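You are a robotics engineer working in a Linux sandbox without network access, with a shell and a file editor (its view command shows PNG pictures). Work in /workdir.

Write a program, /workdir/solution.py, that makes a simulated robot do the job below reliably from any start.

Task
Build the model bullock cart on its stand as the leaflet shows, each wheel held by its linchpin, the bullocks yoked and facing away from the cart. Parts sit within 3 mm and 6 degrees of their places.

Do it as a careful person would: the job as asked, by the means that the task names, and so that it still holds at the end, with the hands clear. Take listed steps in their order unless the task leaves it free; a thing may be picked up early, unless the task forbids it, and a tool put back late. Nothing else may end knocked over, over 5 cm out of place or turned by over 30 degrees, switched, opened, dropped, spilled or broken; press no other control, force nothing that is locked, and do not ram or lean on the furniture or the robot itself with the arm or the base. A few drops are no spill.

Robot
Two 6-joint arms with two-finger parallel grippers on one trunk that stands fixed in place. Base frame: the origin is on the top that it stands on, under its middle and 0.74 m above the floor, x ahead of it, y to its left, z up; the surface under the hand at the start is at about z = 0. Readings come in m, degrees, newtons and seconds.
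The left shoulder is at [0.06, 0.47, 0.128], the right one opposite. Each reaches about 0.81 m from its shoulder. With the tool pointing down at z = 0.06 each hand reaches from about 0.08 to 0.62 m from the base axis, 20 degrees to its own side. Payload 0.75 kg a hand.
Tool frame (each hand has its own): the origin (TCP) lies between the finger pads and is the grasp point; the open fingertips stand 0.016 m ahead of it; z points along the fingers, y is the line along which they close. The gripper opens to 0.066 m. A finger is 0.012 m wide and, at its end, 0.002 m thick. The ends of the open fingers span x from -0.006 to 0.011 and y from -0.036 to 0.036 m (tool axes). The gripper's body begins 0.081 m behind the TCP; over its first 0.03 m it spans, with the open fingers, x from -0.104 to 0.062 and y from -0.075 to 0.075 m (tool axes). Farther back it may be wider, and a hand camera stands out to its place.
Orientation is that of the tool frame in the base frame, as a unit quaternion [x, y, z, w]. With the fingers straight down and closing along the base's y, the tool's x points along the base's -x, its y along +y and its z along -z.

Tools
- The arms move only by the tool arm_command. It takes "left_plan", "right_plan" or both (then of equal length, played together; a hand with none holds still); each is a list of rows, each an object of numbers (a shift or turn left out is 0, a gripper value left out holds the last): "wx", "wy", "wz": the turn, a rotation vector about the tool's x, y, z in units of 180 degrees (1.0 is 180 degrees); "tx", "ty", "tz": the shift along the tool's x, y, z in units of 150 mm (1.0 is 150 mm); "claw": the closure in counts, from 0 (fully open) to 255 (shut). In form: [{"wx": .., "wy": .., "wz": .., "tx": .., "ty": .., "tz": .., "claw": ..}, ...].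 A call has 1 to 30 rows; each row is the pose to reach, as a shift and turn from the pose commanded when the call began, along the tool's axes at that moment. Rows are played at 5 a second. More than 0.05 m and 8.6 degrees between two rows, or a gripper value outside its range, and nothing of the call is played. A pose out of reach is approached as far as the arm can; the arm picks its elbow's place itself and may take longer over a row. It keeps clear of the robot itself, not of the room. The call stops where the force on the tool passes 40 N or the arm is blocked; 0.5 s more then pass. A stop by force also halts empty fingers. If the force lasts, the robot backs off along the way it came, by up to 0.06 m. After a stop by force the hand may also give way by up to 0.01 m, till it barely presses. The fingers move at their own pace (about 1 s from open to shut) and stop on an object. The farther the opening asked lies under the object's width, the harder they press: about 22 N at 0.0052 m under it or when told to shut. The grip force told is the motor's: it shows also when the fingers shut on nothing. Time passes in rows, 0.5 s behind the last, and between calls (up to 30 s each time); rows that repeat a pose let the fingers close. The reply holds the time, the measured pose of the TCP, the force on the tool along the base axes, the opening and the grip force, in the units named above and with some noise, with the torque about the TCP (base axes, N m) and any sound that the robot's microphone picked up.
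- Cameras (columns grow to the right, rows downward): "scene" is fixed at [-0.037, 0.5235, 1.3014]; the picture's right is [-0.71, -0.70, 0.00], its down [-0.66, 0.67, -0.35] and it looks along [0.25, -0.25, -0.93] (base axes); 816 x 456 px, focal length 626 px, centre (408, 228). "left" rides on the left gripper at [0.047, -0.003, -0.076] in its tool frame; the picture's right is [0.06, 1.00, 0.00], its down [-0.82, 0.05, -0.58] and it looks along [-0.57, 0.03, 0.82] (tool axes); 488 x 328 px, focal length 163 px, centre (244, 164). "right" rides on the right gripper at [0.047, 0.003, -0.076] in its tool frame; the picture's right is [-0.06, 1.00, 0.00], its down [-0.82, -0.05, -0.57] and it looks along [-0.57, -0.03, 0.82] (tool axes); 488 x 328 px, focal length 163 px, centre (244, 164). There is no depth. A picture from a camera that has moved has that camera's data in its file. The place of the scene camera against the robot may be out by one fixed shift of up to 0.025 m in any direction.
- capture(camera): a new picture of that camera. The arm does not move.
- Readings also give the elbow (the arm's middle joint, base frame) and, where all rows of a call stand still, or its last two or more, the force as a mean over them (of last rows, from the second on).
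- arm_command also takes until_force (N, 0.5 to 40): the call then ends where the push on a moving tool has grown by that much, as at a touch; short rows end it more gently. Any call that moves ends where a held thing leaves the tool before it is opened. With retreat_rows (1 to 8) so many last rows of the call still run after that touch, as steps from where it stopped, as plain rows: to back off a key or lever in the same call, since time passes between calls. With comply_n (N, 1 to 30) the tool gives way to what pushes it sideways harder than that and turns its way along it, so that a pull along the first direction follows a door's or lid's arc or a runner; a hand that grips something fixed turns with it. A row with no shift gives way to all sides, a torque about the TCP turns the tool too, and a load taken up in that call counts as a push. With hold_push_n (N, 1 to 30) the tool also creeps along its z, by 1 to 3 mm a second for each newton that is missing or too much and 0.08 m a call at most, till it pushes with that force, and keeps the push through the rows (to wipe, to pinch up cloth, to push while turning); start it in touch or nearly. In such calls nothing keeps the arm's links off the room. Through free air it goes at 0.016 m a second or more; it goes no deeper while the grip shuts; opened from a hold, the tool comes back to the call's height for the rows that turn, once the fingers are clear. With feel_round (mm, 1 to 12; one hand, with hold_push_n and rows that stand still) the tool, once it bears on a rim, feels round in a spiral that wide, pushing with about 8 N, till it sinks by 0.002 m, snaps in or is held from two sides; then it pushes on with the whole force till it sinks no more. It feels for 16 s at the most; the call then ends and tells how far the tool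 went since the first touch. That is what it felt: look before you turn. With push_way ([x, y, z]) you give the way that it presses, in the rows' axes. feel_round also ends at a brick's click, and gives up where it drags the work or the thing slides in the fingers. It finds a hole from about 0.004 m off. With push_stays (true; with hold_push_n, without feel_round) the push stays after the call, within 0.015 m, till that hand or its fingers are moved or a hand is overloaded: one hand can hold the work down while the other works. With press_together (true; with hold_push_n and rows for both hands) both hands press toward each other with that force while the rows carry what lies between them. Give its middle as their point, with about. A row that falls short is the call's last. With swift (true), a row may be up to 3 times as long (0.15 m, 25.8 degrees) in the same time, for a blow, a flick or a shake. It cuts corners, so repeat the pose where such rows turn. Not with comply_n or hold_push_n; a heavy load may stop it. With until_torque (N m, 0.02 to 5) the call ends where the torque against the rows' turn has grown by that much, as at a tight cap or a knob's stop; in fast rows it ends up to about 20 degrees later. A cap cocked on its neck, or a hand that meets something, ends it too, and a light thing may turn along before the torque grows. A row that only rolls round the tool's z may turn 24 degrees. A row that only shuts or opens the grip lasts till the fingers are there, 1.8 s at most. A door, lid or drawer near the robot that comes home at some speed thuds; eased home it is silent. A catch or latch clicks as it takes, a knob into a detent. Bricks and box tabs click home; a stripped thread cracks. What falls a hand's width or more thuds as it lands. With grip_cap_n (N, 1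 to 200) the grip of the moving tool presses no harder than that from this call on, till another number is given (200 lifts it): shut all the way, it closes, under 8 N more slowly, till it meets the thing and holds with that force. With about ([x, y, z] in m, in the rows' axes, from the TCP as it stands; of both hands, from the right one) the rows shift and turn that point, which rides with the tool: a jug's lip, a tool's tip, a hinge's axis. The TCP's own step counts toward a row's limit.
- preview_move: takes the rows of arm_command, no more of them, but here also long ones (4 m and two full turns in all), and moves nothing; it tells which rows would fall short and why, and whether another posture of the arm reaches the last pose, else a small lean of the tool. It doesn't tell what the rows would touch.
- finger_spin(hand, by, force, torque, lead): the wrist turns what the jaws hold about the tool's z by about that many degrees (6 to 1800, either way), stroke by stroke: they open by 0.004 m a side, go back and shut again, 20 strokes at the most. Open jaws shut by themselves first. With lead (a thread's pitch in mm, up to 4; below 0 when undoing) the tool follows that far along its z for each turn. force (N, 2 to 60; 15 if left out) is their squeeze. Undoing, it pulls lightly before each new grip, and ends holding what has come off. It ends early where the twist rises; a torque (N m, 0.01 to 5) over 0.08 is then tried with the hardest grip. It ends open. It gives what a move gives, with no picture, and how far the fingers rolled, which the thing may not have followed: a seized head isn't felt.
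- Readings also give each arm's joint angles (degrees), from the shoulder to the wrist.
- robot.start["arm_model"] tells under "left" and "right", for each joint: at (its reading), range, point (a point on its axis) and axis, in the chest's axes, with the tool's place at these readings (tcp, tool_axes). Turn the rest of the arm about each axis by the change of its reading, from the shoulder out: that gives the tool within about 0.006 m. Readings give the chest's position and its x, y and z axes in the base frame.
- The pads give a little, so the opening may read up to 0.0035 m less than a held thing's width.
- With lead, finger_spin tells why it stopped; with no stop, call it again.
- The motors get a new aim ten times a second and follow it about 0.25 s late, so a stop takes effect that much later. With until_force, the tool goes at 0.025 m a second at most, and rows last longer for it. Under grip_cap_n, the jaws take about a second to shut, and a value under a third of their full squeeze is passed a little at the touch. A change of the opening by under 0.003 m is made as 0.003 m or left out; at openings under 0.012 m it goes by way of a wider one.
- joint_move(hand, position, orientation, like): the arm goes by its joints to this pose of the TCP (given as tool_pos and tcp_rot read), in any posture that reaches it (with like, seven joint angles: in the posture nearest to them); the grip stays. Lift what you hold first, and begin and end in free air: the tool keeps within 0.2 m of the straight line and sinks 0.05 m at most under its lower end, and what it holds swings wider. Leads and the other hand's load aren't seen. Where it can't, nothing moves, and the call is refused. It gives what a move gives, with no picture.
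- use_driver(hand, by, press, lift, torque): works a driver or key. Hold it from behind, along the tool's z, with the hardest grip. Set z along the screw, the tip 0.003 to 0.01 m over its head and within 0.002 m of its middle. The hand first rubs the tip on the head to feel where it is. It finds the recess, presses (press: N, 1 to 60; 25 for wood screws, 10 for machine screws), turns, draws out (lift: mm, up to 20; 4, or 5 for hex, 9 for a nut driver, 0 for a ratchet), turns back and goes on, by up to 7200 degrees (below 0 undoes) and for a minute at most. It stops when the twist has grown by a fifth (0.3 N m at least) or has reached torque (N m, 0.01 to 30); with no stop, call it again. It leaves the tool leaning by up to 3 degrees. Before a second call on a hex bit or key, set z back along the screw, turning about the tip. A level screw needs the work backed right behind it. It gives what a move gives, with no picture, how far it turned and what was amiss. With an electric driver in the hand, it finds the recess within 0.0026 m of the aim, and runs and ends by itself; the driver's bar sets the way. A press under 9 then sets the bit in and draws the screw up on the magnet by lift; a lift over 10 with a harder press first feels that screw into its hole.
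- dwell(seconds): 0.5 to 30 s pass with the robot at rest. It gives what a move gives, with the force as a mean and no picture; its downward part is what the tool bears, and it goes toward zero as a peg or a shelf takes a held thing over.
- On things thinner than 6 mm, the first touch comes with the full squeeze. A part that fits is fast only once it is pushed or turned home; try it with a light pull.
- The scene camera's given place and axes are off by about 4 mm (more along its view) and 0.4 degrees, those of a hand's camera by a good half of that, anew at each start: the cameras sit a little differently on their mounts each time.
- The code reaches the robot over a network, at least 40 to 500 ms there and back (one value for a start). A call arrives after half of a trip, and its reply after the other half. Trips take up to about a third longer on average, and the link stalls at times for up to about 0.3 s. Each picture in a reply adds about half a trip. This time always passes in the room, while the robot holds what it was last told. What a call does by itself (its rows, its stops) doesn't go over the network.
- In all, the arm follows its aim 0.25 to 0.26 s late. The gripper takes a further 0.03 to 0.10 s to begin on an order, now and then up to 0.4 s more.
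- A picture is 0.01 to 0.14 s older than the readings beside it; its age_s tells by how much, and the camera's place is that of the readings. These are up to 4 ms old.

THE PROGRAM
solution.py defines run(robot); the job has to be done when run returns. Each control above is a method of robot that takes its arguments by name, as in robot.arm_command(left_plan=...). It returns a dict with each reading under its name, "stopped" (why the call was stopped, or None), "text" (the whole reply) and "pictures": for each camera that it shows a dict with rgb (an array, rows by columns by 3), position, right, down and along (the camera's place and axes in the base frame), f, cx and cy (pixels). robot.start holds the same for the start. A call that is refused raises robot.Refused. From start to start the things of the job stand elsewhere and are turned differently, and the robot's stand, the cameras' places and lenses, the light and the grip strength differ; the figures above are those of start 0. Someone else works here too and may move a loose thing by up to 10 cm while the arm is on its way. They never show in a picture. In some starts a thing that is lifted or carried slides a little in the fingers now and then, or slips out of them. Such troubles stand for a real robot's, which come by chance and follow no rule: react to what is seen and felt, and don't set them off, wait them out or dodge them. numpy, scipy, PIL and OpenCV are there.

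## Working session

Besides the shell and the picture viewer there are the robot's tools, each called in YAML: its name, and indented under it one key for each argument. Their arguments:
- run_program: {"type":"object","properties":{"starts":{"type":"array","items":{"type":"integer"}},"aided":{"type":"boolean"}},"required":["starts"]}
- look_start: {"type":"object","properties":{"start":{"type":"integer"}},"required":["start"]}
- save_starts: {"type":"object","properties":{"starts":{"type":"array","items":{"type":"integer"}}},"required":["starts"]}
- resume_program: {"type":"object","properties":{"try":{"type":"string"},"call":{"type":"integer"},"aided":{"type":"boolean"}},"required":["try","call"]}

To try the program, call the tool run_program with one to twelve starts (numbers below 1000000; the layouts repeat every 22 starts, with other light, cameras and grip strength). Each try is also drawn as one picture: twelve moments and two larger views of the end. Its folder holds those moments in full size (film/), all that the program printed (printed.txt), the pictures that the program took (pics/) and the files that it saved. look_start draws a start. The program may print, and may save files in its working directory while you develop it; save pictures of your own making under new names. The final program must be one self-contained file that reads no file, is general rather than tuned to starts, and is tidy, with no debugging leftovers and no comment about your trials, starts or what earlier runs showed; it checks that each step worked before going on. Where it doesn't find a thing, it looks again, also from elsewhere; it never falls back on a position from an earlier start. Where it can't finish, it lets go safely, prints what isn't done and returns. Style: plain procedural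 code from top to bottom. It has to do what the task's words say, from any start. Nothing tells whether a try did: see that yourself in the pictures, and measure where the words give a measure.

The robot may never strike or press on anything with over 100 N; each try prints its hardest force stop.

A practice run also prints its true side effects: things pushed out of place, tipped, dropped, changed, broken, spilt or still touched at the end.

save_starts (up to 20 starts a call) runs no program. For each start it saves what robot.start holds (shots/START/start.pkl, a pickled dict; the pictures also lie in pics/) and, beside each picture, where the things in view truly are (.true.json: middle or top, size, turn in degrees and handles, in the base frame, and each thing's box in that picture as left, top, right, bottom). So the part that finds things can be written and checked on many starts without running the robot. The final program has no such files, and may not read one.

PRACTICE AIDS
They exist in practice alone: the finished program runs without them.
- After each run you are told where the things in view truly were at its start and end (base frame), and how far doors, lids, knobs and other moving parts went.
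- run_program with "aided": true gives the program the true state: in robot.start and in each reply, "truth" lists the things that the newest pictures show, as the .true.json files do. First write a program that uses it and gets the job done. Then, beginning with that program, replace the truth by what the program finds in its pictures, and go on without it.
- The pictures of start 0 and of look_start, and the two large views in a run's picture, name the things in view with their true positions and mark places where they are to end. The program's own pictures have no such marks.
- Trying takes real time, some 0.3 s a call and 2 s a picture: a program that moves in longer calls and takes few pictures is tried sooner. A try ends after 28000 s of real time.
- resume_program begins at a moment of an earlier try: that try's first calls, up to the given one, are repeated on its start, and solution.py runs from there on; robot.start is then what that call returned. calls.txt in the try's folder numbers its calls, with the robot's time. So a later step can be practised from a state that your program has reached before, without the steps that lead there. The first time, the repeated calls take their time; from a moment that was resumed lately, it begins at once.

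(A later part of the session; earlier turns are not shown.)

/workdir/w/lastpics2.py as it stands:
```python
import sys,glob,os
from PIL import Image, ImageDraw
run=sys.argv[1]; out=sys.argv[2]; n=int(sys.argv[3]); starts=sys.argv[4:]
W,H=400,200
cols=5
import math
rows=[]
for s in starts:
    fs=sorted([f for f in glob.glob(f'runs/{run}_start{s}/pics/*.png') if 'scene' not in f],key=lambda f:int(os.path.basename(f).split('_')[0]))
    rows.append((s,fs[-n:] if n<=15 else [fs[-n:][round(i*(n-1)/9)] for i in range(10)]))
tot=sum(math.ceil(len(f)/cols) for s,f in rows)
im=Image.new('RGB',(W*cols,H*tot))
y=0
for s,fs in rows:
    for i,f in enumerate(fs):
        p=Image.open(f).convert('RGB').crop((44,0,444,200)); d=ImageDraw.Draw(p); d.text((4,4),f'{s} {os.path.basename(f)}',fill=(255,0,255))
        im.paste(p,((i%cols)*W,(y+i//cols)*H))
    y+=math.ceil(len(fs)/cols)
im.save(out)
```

run_program:
  starts: [234,235,236,237,238,239,240,241,242,243]
  aided: false

```text
start 234: the program ran to its end; ended at 1954 s after 1003 calls; force stops 1, the hardest at 43 N; side effects: none; picture: runs/113_start234/film.png
truly, at the start (base frame, m): cart stand middle [0.327, 0.197, 0.04], turned -91.0 degrees; cart wheel middle [0.393, 0.521, 0.044], turned 1.0 degrees; brass linchpin middle [0.237, 0.608, 0.006], turned -137.0 degrees; cart side rail middle [0.403, -0.085, 0.026], turned -88.0 degrees; cart wheel middle [0.394, 0.446, 0.044], turned 1.0 degrees; brass linchpin middle [0.218, 0.465, 0.02], turned 97.0 degrees; cart side rail middle [0.405, -0.14, 0.026], turned -88.0 degrees; white toy bullock middle [0.384, 0.366, 0.047], turned -89.0 degrees; black toy bullock middle [0.401, -0.026, 0.047], turned -88.0 degrees; cart bed middle [0.333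, 0.037, 0.035], turned -88.0 degrees; cart yoke middle [0.254, -0.096, 0.027], turned -88.0 degrees; green peg doll middle [0.254, 0.394, 0.025], turned -89.0 degrees; cart body board middle [0.332, -0.043, 0.011], turned -88.0 degrees; green cloth middle [0.388, -0.278, 0.024], its own corners [[0.387, -0.268, 0.001], [0.304, -0.326, 0.002], [0.439, -0.246, 0.033], [0.515, -0.295, 0.001]], 17% lying open; cart leaflet middle [0.61, 0.19, 0.133], turned -90.0 degrees; yellow plug middle [0.259, -0.392, 0.02], turned -90.0 degrees
truly, at the end (base frame, m): cart stand middle [0.327, 0.197, 0.04], turned -91.0 degrees; cart side rail middle [0.403, 0.218, 0.094], turned -91.0 degrees; cart wheel middle [0.393, 0.24, 0.057], turned 179.0 degrees; white toy bullock middle [0.245, 0.229, 0.051], turned -91.0 degrees; black toy bullock middle [0.245, 0.165, 0.051], turned -90.0 degrees; cart bed middle [0.337, 0.197, 0.081], turned -91.0 degrees; cart yoke middle [0.23, 0.199, 0.085], turned -91.0 degrees; green peg doll middle [0.342, 0.196, 0.093], turned 122.0 degrees; yellow plug middle [0.259, -0.434, 0.02], turned -90.0 degrees; yellow plug middle [0.259, -0.392, 0.02], turned -90.0 degrees; green plug middle [0.259, -0.476, 0.02], turned -90.0 degrees; cart wheel board middle [0.334, 0.447, 0.007], turned -89.0 degrees; green plug middle [0.259, -0.518, 0.02], turned -90.0 degrees; narrow lead board middle [0.355, -0.455, 0.007], turned -90.0 degrees; yellow lead middle [0.381, -0.413, 0.016]; green lead middle [0.381, -0.497, 0.016]
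The cart is built.

start 235: the program ran to its end; ended at 1834 s after 960 calls; force stops 0; side effects: none; picture: runs/113_start235/film.png
truly, at the start (base frame, m): cart stand middle [0.355, 0.108, 0.04], turned -92.0 degrees; cart wheel middle [0.411, 0.424, 0.044], turned 0.0 degrees; brass linchpin middle [0.271, 0.428, 0.023], turned -90.0 degrees; cart side rail middle [0.376, -0.211, 0.026], turned -90.0 degrees; cart wheel middle [0.411, 0.349, 0.044], turned 0.0 degrees; brass linchpin middle [0.184, 0.348, 0.006], turned -37.0 degrees; cart side rail middle [0.376, -0.266, 0.026], turned -90.0 degrees; white toy bullock middle [0.401, 0.269, 0.047], turned -90.0 degrees; black toy bullock middle [0.376, -0.151, 0.047], turned -90.0 degrees; cart bed middle [0.312, -0.085, 0.035], turned -90.0 degrees; cart yoke middle [0.226, -0.215, 0.027], turned -90.0 degrees; green peg doll middle [0.369, 0.519, 0.021], turned 110.0 degrees; cart body board middle [0.307, -0.165, 0.011], turned -90.0 degrees; green cloth middle [0.388, -0.378, 0.024], its own corners [[0.387, -0.368, 0.001], [0.304, -0.426, 0.002], [0.439, -0.346, 0.033], [0.515, -0.395, 0.001]], 17% lying open; cart leaflet middle [0.605, 0.1, 0.133], turned -90.0 degrees; cart wheel board middle [0.351, 0.349, 0.007], turned -90.0 degrees
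truly, at the end (base frame, m): cart stand middle [0.355, 0.108, 0.04], turned -92.0 degrees; cart wheel middle [0.421, 0.15, 0.057], turned -2.0 degrees; brass linchpin middle [0.417, 0.047, 0.068], turned 90.0 degrees; cart side rail middle [0.431, 0.127, 0.094], turned -92.0 degrees; cart wheel middle [0.418, 0.062, 0.057], turned -2.0 degrees; cart side rail middle [0.429, 0.084, 0.094], turned -92.0 degrees; white toy bullock middle [0.273, 0.143, 0.051], turned -92.0 degrees; black toy bullock middle [0.271, 0.08, 0.051], turned -92.0 degrees; cart bed middle [0.364, 0.108, 0.081], turned -92.0 degrees; cart yoke middle [0.258, 0.112, 0.085], turned -92.0 degrees; green peg doll middle [0.369, 0.108, 0.093], turned -58.0 degrees; yellow plug middle [0.259, -0.492, 0.02], turned -90.0 degrees; green cloth middle [0.388, -0.378, 0.024], its own corners [[0.387, -0.368, 0.001], [0.304, -0.426, 0.002], [0.439, -0.346, 0.033], [0.515, -0.395, 0.001]], 17% lying open; yellow plug middle [0.259, -0.534, 0.02], turned -90.0 degrees; cart wheel board middle [0.351, 0.349, 0.007], turned -90.0 degrees; yellow lead middle [0.381, -0.513, 0.016]
The cart is built.

start 236: the program ran to its end; ended at 1803 s after 824 calls; force stops 0; side effects: none; picture: runs/113_start236/film.png
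truly, at the start (base frame, m): cart stand middle [0.316, 0.101, 0.04], turned -94.0 degrees; cart wheel middle [0.405, 0.425, 0.044], turned 0.0 degrees; brass linchpin middle [0.265, 0.43, 0.023], turned -90.0 degrees; cart side rail middle [0.41, -0.209, 0.026], turned -94.0 degrees; cart wheel middle [0.405, 0.35, 0.044], turned 0.0 degrees; brass linchpin middle [0.176, 0.335, 0.006], turned -57.0 degrees; cart side rail middle [0.406, -0.264, 0.026], turned -94.0 degrees; white toy bullock middle [0.394, 0.27, 0.047], turned -90.0 degrees; black toy bullock middle [0.413, -0.149, 0.047], turned -94.0 degrees; cart bed middle [0.353, -0.08, 0.035], turned -94.0 degrees; cart yoke middle [0.26, -0.204, 0.027], turned -94.0 degrees; green peg doll middle [0.265, 0.3, 0.025], turned -90.0 degrees; cart body board middle [0.343, -0.16, 0.011], turned -94.0 degrees; cart leaflet middle [0.605, 0.1, 0.133], turned -90.0 degrees; green cloth middle [0.388, -0.378, 0.024], its own corners [[0.388, -0.367, 0.001], [0.304, -0.426, 0.002], [0.44, -0.346, 0.033], [0.515, -0.395, 0.001]], 17% lying open; cart wheel board middle [0.345, 0.35, 0.007], turned -90.0 degrees
truly, at the end (base frame, m): cart stand middle [0.316, 0.101, 0.04], turned -94.0 degrees; cart wheel middle [0.378, 0.053, 0.057], turned -4.0 degrees; brass linchpin middle [0.377, 0.037, 0.068], turned -173.0 degrees; cart side rail middle [0.393, 0.117, 0.094], turned 86.0 degrees; cart wheel middle [0.384, 0.141, 0.057], turned -4.0 degrees; cart side rail middle [0.391, 0.074, 0.094], turned -94.0 degrees; white toy bullock middle [0.236, 0.138, 0.051], turned -94.0 degrees; black toy bullock middle [0.232, 0.074, 0.051], turned -94.0 degrees; cart bed middle [0.326, 0.1, 0.081], turned -94.0 degrees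; cart yoke middle [0.221, 0.108, 0.085], turned 86.0 degrees; green peg doll middle [0.331, 0.1, 0.093], turned 100.0 degrees; yellow plug middle [0.259, -0.492, 0.02], turned -90.0 degrees; cart wheel board middle [0.345, 0.35, 0.007], turned -90.0 degrees; yellow plug middle [0.259, -0.534, 0.02], turned -90.0 degrees; green cloth middle [0.388, -0.378, 0.024], its own corners [[0.388, -0.367, 0.001], [0.304, -0.426, 0.002], [0.44, -0.346, 0.033], [0.515, -0.395, 0.001]], 17% lying open; yellow lead middle [0.381, -0.513, 0.016]
The cart is built.

start 237: the program ran to its end; ended at 1987 s after 1012 calls; force stops 0; side effects: none; picture: runs/113_start237/film.png
truly, at the start (base frame, m): cart stand middle [0.333, 0.206, 0.04], turned -90.0 degrees; cart wheel middle [0.374, 0.514, 0.044], turned -3.0 degrees; cart side rail middle [0.4, -0.084, 0.026], turned -93.0 degrees; cart wheel middle [0.369, 0.44, 0.044], turned -3.0 degrees; brass linchpin middle [0.245, 0.397, 0.02], turned 134.0 degrees; cart side rail middle [0.396, -0.139, 0.026], turned -93.0 degrees; white toy bullock middle [0.354, 0.36, 0.047], turned -93.0 degrees; black toy bullock middle [0.402, -0.024, 0.047], turned -93.0 degrees; cart bed middle [0.341, 0.045, 0.035], turned -93.0 degrees; cart yoke middle [0.25, -0.08, 0.027], turned -93.0 degrees; green peg doll middle [0.363, 0.65, 0.021], turned -80.0 degrees; cart leaflet middle [0.603, 0.252, 0.133], turned -89.0 degrees; cart body board middle [0.332, -0.035, 0.011], turned -93.0 degrees; cart wheel board middle [0.309, 0.444, 0.007], turned -94.0 degrees; green cloth middle [0.388, -0.278, 0.024], its own corners [[0.387, -0.268, 0.001], [0.304, -0.326, 0.002], [0.439, -0.246, 0.033], [0.515, -0.295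, 0.001]], 17% lying open; yellow plug middle [0.259, -0.392, 0.02], turned -90.0 degrees
truly, at the end (base frame, m): cart stand middle [0.333, 0.206, 0.04], turned -90.0 degrees; cart wheel middle [0.398, 0.251, 0.057], turned -180.0 degrees; brass linchpin middle [0.398, 0.147, 0.068], turned -109.0 degrees; cart side rail middle [0.408, 0.229, 0.094], turned 90.0 degrees; cart wheel middle [0.398, 0.162, 0.057], turned 0.0 degrees; brass linchpin middle [0.397, 0.267, 0.068], turned 105.0 degrees; cart side rail middle [0.408, 0.185, 0.094], turned 90.0 degrees; white toy bullock middle [0.25, 0.238, 0.051], turned -90.0 degrees; black toy bullock middle [0.25, 0.173, 0.051], turned -90.0 degrees; cart bed middle [0.343, 0.206, 0.081], turned -90.0 degrees; cart yoke middle [0.236, 0.206, 0.085], turned 91.0 degrees; green peg doll middle [0.348, 0.207, 0.093], turned 59.0 degrees; yellow plug middle [0.259, -0.434, 0.02], turned -90.0 degrees; yellow plug middle [0.259, -0.392, 0.02], turned -90.0 degrees; green plug middle [0.259, -0.476, 0.02], turned -90.0 degrees; cart wheel board middle [0.304, 0.434, 0.007], turned -94.0 degrees
The cart is built.

start 238: the program ran to its end; ended at 1740 s after 856 calls; force stops 0; side effects: none; picture: runs/113_start238/film.png
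truly, at the start (base frame, m): cart stand middle [0.341, 0.2, 0.04], turned -80.0 degrees; cart wheel middle [0.405, 0.525, 0.044], turned 0.0 degrees; brass linchpin middle [0.219, 0.604, 0.006], turned -91.0 degrees; cart side rail middle [0.394, -0.119, 0.026], turned -93.0 degrees; cart wheel middle [0.405, 0.45, 0.044], turned 0.0 degrees; brass linchpin middle [0.204, 0.505, 0.02], turned 90.0 degrees; cart side rail middle [0.391, -0.174, 0.026], turned -93.0 degrees; white toy bullock middle [0.394, 0.37, 0.047], turned -90.0 degrees; black toy bullock middle [0.397, -0.059, 0.047], turned -93.0 degrees; cart bed middle [0.336, 0.01, 0.035], turned -93.0 degrees; cart yoke middle [0.244, -0.115, 0.027], turned -93.0 degrees; green peg doll middle [0.265, 0.4, 0.025], turned -90.0 degrees; cart body board middle [0.327, -0.07, 0.011], turned -93.0 degrees; green cloth middle [0.388, -0.278, 0.024], its own corners [[0.388, -0.267, 0.001], [0.304, -0.326, 0.002], [0.439, -0.246, 0.033], [0.515, -0.295, 0.001]], 17% lying open; cart leaflet middle [0.603, 0.213, 0.133], turned -91.0 degrees; yellow plug middle [0.259, -0.392, 0.02], turned -90.0 degrees
truly, at the end (base frame, m): cart stand middle [0.341, 0.2, 0.04], turned -80.0 degrees; cart wheel middle [0.398, 0.256, 0.057], turned -170.0 degrees; cart side rail middle [0.412, 0.234, 0.094], turned 99.0 degrees; cart wheel middle [0.413, 0.168, 0.057], turned 10.0 degrees; brass linchpin middle [0.416, 0.152, 0.068], turned -136.0 degrees; cart side rail middle [0.42, 0.191, 0.094], turned 100.0 degrees; white toy bullock middle [0.255, 0.217, 0.051], turned -80.0 degrees; black toy bullock middle [0.266, 0.155, 0.051], turned -80.0 degrees; cart bed middle [0.351, 0.202, 0.081], turned -80.0 degrees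; cart yoke middle [0.247, 0.185, 0.085], turned 100.0 degrees; green peg doll middle [0.357, 0.203, 0.093], turned 130.0 degrees; yellow plug middle [0.259, -0.434, 0.02], turned -90.0 degrees; yellow plug middle [0.259, -0.392, 0.02], turned -90.0 degrees; green plug middle [0.259, -0.476, 0.02], turned -90.0 degrees; green plug middle [0.259, -0.518, 0.02], turned -90.0 degrees; cart wheel board middle [0.345, 0.45, 0.007], turned -90.0 degrees
The cart is built.

start 239: the program ran to its end; ended at 1672 s after 890 calls; force stops 0; side effects: none; picture: runs/113_start239/film.png
truly, at the start (base frame, m): cart stand middle [0.335, 0.202, 0.04], turned -85.0 degrees; cart wheel middle [0.405, 0.525, 0.044], turned 0.0 degrees; brass linchpin middle [0.235, 0.595, 0.006], turned 81.0 degrees; cart side rail middle [0.394, -0.1, 0.026], turned -82.0 degrees; cart wheel middle [0.405, 0.45, 0.044], turned 0.0 degrees; brass linchpin middle [0.186, 0.409, 0.006], turned 178.0 degrees; cart side rail middle [0.402, -0.154, 0.026], turned -82.0 degrees; white toy bullock middle [0.394, 0.37, 0.047], turned -90.0 degrees; black toy bullock middle [0.386, -0.04, 0.047], turned -82.0 degrees; cart bed middle [0.313, 0.015, 0.035], turned -82.0 degrees; cart yoke middle [0.246, -0.125, 0.027], turned -82.0 degrees; green peg doll middle [0.194, 0.527, 0.021], turned 45.0 degrees; cart body board middle [0.319, -0.064, 0.011], turned -82.0 degrees; green cloth middle [0.388, -0.278, 0.024], its own corners [[0.388, -0.267, 0.001], [0.304, -0.326, 0.002], [0.439, -0.246, 0.033], [0.515, -0.295, 0.001]], 17% lying open; cart leaflet middle [0.6, 0.165, 0.133], turned -90.0 degrees; cart wheel board middle [0.345, 0.45, 0.007], turned -90.0 degrees
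truly, at the end (base frame, m): cart stand middle [0.334, 0.203, 0.04], turned -85.0 degrees; cart wheel middle [0.395, 0.253, 0.057], turned 5.0 degrees; cart side rail middle [0.407, 0.232, 0.094], turned 95.0 degrees; cart wheel middle [0.403, 0.165, 0.057], turned -175.0 degrees; brass linchpin middle [0.404, 0.15, 0.068], turned -129.0 degrees; cart side rail middle [0.41, 0.188, 0.094], turned 95.0 degrees; white toy bullock middle [0.249, 0.227, 0.051], turned -84.0 degrees; black toy bullock middle [0.255, 0.163, 0.051], turned -84.0 degrees; cart bed middle [0.343, 0.204, 0.081], turned -85.0 degrees; cart yoke middle [0.237, 0.195, 0.085], turned -85.0 degrees; green peg doll middle [0.348, 0.204, 0.093], turned -126.0 degrees; yellow plug middle [0.259, -0.434, 0.02], turned -90.0 degrees; yellow plug middle [0.259, -0.392, 0.02], turned -90.0 degrees; green plug middle [0.259, -0.476, 0.02], turned -90.0 degrees; cart wheel board middle [0.345, 0.45, 0.007], turned -90.0 degrees; green plug middle [0.259, -0.518, 0.02], turned -90.0 degrees
The cart is built.

start 240: the program ran to its end; ended at 2097 s after 979 calls; force stops 1, the hardest at 40 N; side effects: none; picture: runs/113_start240/film.png
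truly, at the start (base frame, m): cart stand middle [0.319, 0.184, 0.04], turned -90.0 degrees; cart wheel middle [0.405, 0.525, 0.044], turned 0.0 degrees; brass linchpin middle [0.191, 0.606, 0.006], turned -143.0 degrees; cart side rail middle [0.38, -0.121, 0.026], turned -90.0 degrees; cart wheel middle [0.405, 0.45, 0.044], turned 0.0 degrees; brass linchpin middle [0.183, 0.457, 0.006], turned -155.0 degrees; cart side rail middle [0.38, -0.176, 0.026], turned -90.0 degrees; white toy bullock middle [0.394, 0.37, 0.047], turned -90.0 degrees; black toy bullock middle [0.379, -0.061, 0.047], turned -90.0 degrees; cart bed middle [0.314, 0.004, 0.035], turned -90.0 degrees; cart yoke middle [0.23, -0.126, 0.027], turned -90.0 degrees; green peg doll middle [0.265, 0.4, 0.025], turned -90.0 degrees; cart body board middle [0.31, -0.076, 0.011], turned -90.0 degrees; green cloth middle [0.388, -0.278, 0.024], its own corners [[0.387, -0.268, 0.001], [0.304, -0.326, 0.002], [0.439, -0.246, 0.033], [0.515, -0.295, 0.001]], 17% lying open; yellow plug middle [0.259, -0.392, 0.02], turned -90.0 degrees; cart leaflet middle [0.597, 0.261, 0.133], turned -90.0 degrees
truly, at the end (base frame, m): cart stand middle [0.319, 0.184, 0.04], turned -90.0 degrees; cart wheel middle [0.384, 0.14, 0.057], turned 0.0 degrees; cart side rail middle [0.395, 0.162, 0.094], turned 90.0 degrees; cart wheel middle [0.384, 0.228, 0.057], turned 180.0 degrees; brass linchpin middle [0.384, 0.124, 0.068], turned -126.0 degrees; cart side rail middle [0.395, 0.207, 0.094], turned -90.0 degrees; white toy bullock middle [0.237, 0.216, 0.051], turned -90.0 degrees; black toy bullock middle [0.236, 0.153, 0.051], turned -90.0 degrees; cart bed middle [0.329, 0.184, 0.081], turned -90.0 degrees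; cart yoke middle [0.223, 0.184, 0.085], turned 91.0 degrees; green peg doll middle [0.334, 0.184, 0.093], turned 121.0 degrees; yellow plug middle [0.259, -0.434, 0.02], turned -90.0 degrees; yellow plug middle [0.259, -0.392, 0.02], turned -90.0 degrees; green plug middle [0.259, -0.476, 0.02], turned -90.0 degrees; green plug middle [0.259, -0.518, 0.02], turned -90.0 degrees; cart wheel board middle [0.354, 0.45, 0.007], turned -90.0 degrees
The cart is built.

start 241: the program ran to its end; ended at 3283 s after 1536 calls; force stops 0; side effects: none; picture: runs/113_start241/film.png
truly, at the start (base frame, m): cart stand middle [0.306, 0.183, 0.04], turned -90.0 degrees; cart wheel middle [0.405, 0.525, 0.044], turned 0.0 degrees; brass linchpin middle [0.221, 0.52, 0.02], turned 51.0 degrees; cart side rail middle [0.377, -0.121, 0.026], turned -92.0 degrees; cart wheel middle [0.405, 0.45, 0.044], turned 0.0 degrees; brass linchpin middle [0.193, 0.476, 0.006], turned -12.0 degrees; cart side rail middle [0.374, -0.176, 0.026], turned -92.0 degrees; white toy bullock middle [0.394, 0.37, 0.047], turned -90.0 degrees; black toy bullock middle [0.378, -0.062, 0.047], turned -92.0 degrees; cart bed middle [0.316, 0.006, 0.035], turned -92.0 degrees; cart yoke middle [0.227, -0.12, 0.027], turned -92.0 degrees; green peg doll middle [0.251, 0.627, 0.021], turned -111.0 degrees; cart body board middle [0.309, -0.074, 0.011], turned -92.0 degrees; green cloth middle [0.388, -0.278, 0.024], its own corners [[0.388, -0.267, 0.001], [0.304, -0.326, 0.002], [0.439, -0.246, 0.033], [0.515, -0.295, 0.001]], 17% lying open; cart leaflet middle [0.605, 0.209, 0.133], turned -90.0 degrees; yellow plug middle [0.259, -0.392, 0.02], turned -90.0 degrees
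truly, at the end (base frame, m): cart stand middle [0.306, 0.183, 0.04], turned -90.0 degrees; cart wheel middle [0.371, 0.228, 0.057], turned -180.0 degrees; cart side rail middle [0.381, 0.206, 0.094], turned 90.0 degrees; white toy bullock middle [0.223, 0.215, 0.051], turned -90.0 degrees; black toy bullock middle [0.223, 0.151, 0.051], turned -91.0 degrees; cart bed middle [0.315, 0.184, 0.081], turned -90.0 degrees; cart yoke middle [0.209, 0.184, 0.085], turned -90.0 degrees; yellow plug middle [0.259, -0.434, 0.02], turned -90.0 degrees; yellow plug middle [0.259, -0.392, 0.02], turned -90.0 degrees; green plug middle [0.259, -0.476, 0.02], turned -90.0 degrees; green plug middle [0.259, -0.518, 0.02], turned -90.0 degrees; cart wheel board middle [0.354, 0.452, 0.007], turned -91.0 degrees; narrow lead board middle [0.355, -0.455, 0.007], turned -90.0 degrees; yellow lead middle [0.381, -0.413, 0.016]; green lead middle [0.381, -0.497, 0.016]; green cloth middle [0.357, -0.286, 0.016], its own corners [[0.366, -0.274, 0.001], [0.272, -0.327, 0.002], [0.393, -0.261, 0.037], [0.502, -0.273, 0.001]], 21% lying open
The cart is built.

start 242: the program ran to its end; ended at 1660 s after 846 calls; force stops 0; side effects: none; picture: runs/113_start242/film.png
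truly, at the start (base frame, m): cart stand middle [0.328, 0.199, 0.04], turned -86.0 degrees; cart wheel middle [0.405, 0.525, 0.044], turned 0.0 degrees; brass linchpin middle [0.19, 0.578, 0.006], turned 168.0 degrees; cart side rail middle [0.416, -0.086, 0.026], turned -91.0 degrees; cart wheel middle [0.405, 0.45, 0.044], turned 0.0 degrees; brass linchpin middle [0.265, 0.47, 0.023], turned -90.0 degrees; cart side rail middle [0.415, -0.141, 0.026], turned -91.0 degrees; white toy bullock middle [0.394, 0.37, 0.047], turned -90.0 degrees; black toy bullock middle [0.417, -0.026, 0.047], turned -91.0 degrees; cart bed middle [0.354, 0.04, 0.035], turned -91.0 degrees; cart yoke middle [0.266, -0.088, 0.027], turned -91.0 degrees; green peg doll middle [0.182, 0.403, 0.021], turned -133.0 degrees; cart body board middle [0.347, -0.04, 0.011], turned -91.0 degrees; green cloth middle [0.388, -0.278, 0.024], its own corners [[0.388, -0.267, 0.001], [0.304, -0.326, 0.002], [0.439, -0.246, 0.033], [0.515, -0.295, 0.001]], 17% lying open; cart leaflet middle [0.607, 0.179, 0.133], turned -91.0 degrees; yellow plug middle [0.259, -0.392, 0.02], turned -90.0 degrees
truly, at the end (base frame, m): cart stand middle [0.328, 0.199, 0.04], turned -86.0 degrees; cart wheel middle [0.396, 0.16, 0.057], turned 4.0 degrees; cart side rail middle [0.405, 0.183, 0.094], turned 94.0 degrees; cart wheel middle [0.39, 0.248, 0.057], turned -176.0 degrees; brass linchpin middle [0.396, 0.145, 0.068], turned -174.0 degrees; cart side rail middle [0.402, 0.227, 0.094], turned 94.0 degrees; white toy bullock middle [0.243, 0.225, 0.051], turned -86.0 degrees; black toy bullock middle [0.248, 0.161, 0.051], turned -86.0 degrees; cart bed middle [0.338, 0.2, 0.081], turned -86.0 degrees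; cart yoke middle [0.232, 0.192, 0.085], turned 95.0 degrees; green peg doll middle [0.343, 0.2, 0.093], turned 84.0 degrees; yellow plug middle [0.259, -0.434, 0.02], turned -90.0 degrees; yellow plug middle [0.259, -0.392, 0.02], turned -90.0 degrees; green plug middle [0.259, -0.476, 0.02], turned -90.0 degrees; green plug middle [0.259, -0.518, 0.02], turned -90.0 degrees; cart wheel board middle [0.345, 0.45, 0.007], turned -90.0 degrees
The cart is built.

start 243: the program ran to its end; ended at 3152 s after 1380 calls; force stops 0; side effects: none; picture: runs/113_start243/film.png
truly, at the start (base frame, m): cart stand middle [0.306, 0.19, 0.04], turned -95.0 degrees; cart wheel middle [0.405, 0.525, 0.044], turned 0.0 degrees; brass linchpin middle [0.215, 0.528, 0.023], turned -164.0 degrees; cart side rail middle [0.396, -0.107, 0.026], turned -94.0 degrees; cart wheel middle [0.405, 0.45, 0.044], turned 0.0 degrees; brass linchpin middle [0.194, 0.403, 0.006], turned -180.0 degrees; cart side rail middle [0.392, -0.162, 0.026], turned -94.0 degrees; white toy bullock middle [0.394, 0.37, 0.047], turned -90.0 degrees; black toy bullock middle [0.399, -0.047, 0.047], turned -94.0 degrees; cart bed middle [0.339, 0.022, 0.035], turned -94.0 degrees; cart yoke middle [0.246, -0.102, 0.027], turned -94.0 degrees; green peg doll middle [0.219, 0.593, 0.021], turned -124.0 degrees; cart body board middle [0.329, -0.058, 0.011], turned -94.0 degrees; green cloth middle [0.388, -0.278, 0.024], its own corners [[0.387, -0.268, 0.001], [0.304, -0.326, 0.002], [0.439, -0.246, 0.033], [0.515, -0.295, 0.001]], 17% lying open; cart leaflet middle [0.603, 0.222, 0.133], turned -92.0 degrees; cart wheel board middle [0.345, 0.45, 0.007], turned -90.0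 degrees
truly, at the end (base frame, m): cart stand middle [0.306, 0.19, 0.04], turned -95.0 degrees; cart wheel middle [0.367, 0.14, 0.057], turned -5.0 degrees; cart side rail middle [0.384, 0.205, 0.094], turned 85.0 degrees; cart wheel middle [0.375, 0.228, 0.057], turned 175.0 degrees; brass linchpin middle [0.366, 0.124, 0.068], turned 118.0 degrees; cart side rail middle [0.38, 0.162, 0.094], turned 85.0 degrees; white toy bullock middle [0.227, 0.229, 0.051], turned -95.0 degrees; black toy bullock middle [0.222, 0.165, 0.051], turned -95.0 degrees; cart bed middle [0.316, 0.189, 0.081], turned -95.0 degrees; cart yoke middle [0.211, 0.198, 0.085], turned -96.0 degrees; green peg doll middle [0.321, 0.188, 0.093], turned -79.0 degrees; yellow plug middle [0.259, -0.434, 0.02], turned -90.0 degrees; yellow plug middle [0.259, -0.392, 0.02], turned -90.0 degrees; green plug middle [0.259, -0.476, 0.02], turned -90.0 degrees; green plug middle [0.259, -0.518, 0.02], turned -90.0 degrees; cart wheel board middle [0.345, 0.445, 0.007], turned -95.0 degrees
The cart is built.
```

```bash
cd /workdir; cat > /tmp/meas.py <<'EOF'
import numpy as np
# stand x y yaw ; parts (kind, x, y, z, yaw) copied from the end reports
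D={
234:((327,197,-91),"r 403 218 94 -91;w 393 240 57 179;b 245 229 51 -91;b 245 165 51 -90;B 337 197 81 -91;y 230 199 85 -91;d 342 196 93 0"),
235:((355,108,-92),"w 421 150 57 -2;p 417 47 68 0;r 431 127 94 -92;w 418 62 57 -2;r 429 84 94 -92;b 273 143 51 -92;b 271 80 51 -92;B 364 108 81 -92;y 258 112 85 -92;d 369 108 93 0"),
236:((316,101,-94),"w 378 53 57 -4;p 377 37 68 0;r 393 117 94 86;w 384 141 57 -4;r 391 74 94 -94;b 236 138 51 -94;b 232 74 51 -94;B 326 100 81 -94;y 221 108 85 86;d 331 100 93 0"),
237:((333,206,-90),"w 398 251 57 -180;p 398 147 68 0;r 408 229 94 90;w 398 162 57 0;p 397 267 68 0;r 408 185 94 90;b 250 238 51 -90;b 250 173 51 -90;B 343 206 81 -90;y 236 206 85 91;d 348 207 93 0"),
238:((341,200,-80),"w 398 256 57 -170;r 412 234 94 99;w 413 168 57 10;p 416 152 68 0;r 420 191 94 100;b 255 217 51 -80;b 266 155 51 -80;B 351 202 81 -80;y 247 185 85 100;d 357 203 93 0"),
239:((334,203,-85),"w 395 253 57 5;r 407 232 94 95;w 403 165 57 -175;p 404 150 68 0;r 410 188 94 95;b 249 227 51 -84;b 255 163 51 -84;B 343 204 81 -85;y 237 195 85 -85;d 348 204 93 0"),
240:((319,184,-90),"w 384 140 57 0;r 395 162 94 90;w 384 228 57 180;p 384 124 68 0;r 395 207 94 -90;b 237 216 51 -90;b 236 153 51 -90;B 329 184 81 -90;y 223 184 85 91;d 334 184 93 0"),
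241:((306,183,-90),"w 371 228 57 -180;r 381 206 94 90;b 223 215 51 -90;b 223 151 51 -91;B 315 184 81 -90;y 209 184 85 -90"),
242:((328,199,-86),"w 396 160 57 4;r 405 183 94 94;w 390 248 57 -176;p 396 145 68 0;r 402 227 94 94;b 243 225 51 -86;b 248 161 51 -86;B 338 200 81 -86;y 232 192 85 95;d 343 200 93 0"),
243:((306,190,-95),"w 367 140 57 -5;r 384 205 94 85;w 375 228 57 175;p 366 124 68 0;r 380 162 94 85;b 227 229 51 -95;b 222 165 51 -95;B 316 189 81 -95;y 211 198 85 -96;d 321 188 93 0")}
S=dict(w=(-65,44.5,57),p=(-65,60,68),b=(82,32,51),B=(-9.5,0,81),r=(-75,22,94),d=(-14,0,93),y=(97.6,0,85))
for n,((x,y,a),t) in D.items():
    th=np.radians(a-90); R=np.array([[np.cos(th),-np.sin(th)],[np.sin(th),np.cos(th)]]); E=[];A=[]
    for s in t.split(';'):
        k,*v=s.split(); v=list(map(float,v)); q=R.T@(v[0]-x,v[1]-y)
        E.append((np.linalg.norm(np.r_[q[0],abs(q[1]),v[2]]-S[k]),k))
        if k not in 'pd':
            per=360 if k in 'bB' else 180; A.append(abs((v[3]-a-90*(k=='w')+per/2)%per-per/2))
    print(n,len(E),'of 11 listed; worst %.1f mm (%s)'%max(E),'turn',max(A))
EOF
python3 /tmp/meas.py; cmp solution.py w/final_b.py && cmp solution.py runs/113_start234/solution.py && echo same; python3 w/lastpics2.py 113 /tmp/lp1.png 19 234 235 236 237; python3 w/lastpics2.py 113 /tmp/lp2.png 19 238 239 240;  python3 w/lastpics2.py 113 /tmp/lp3.png 19 241 242 243
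```

```text
234 7 of 11 listed; worst 1.5 mm (b) turn 1.0
235 10 of 11 listed; worst 1.5 mm (p) turn 0.0
236 10 of 11 listed; worst 2.4 mm (y) turn 0.0
237 11 of 11 listed; worst 1.4 mm (d) turn 1.0
238 10 of 11 listed; worst 2.9 mm (y) turn 1.0
239 10 of 11 listed; worst 1.1 mm (p) turn 1.0
240 10 of 11 listed; worst 1.6 mm (y) turn 1.0
241 6 of 11 listed; worst 1.2 mm (y) turn 1.0
242 10 of 11 listed; worst 1.7 mm (p) turn 1.0
243 10 of 11 listed; worst 2.3 mm (y) turn 1.0
same
```

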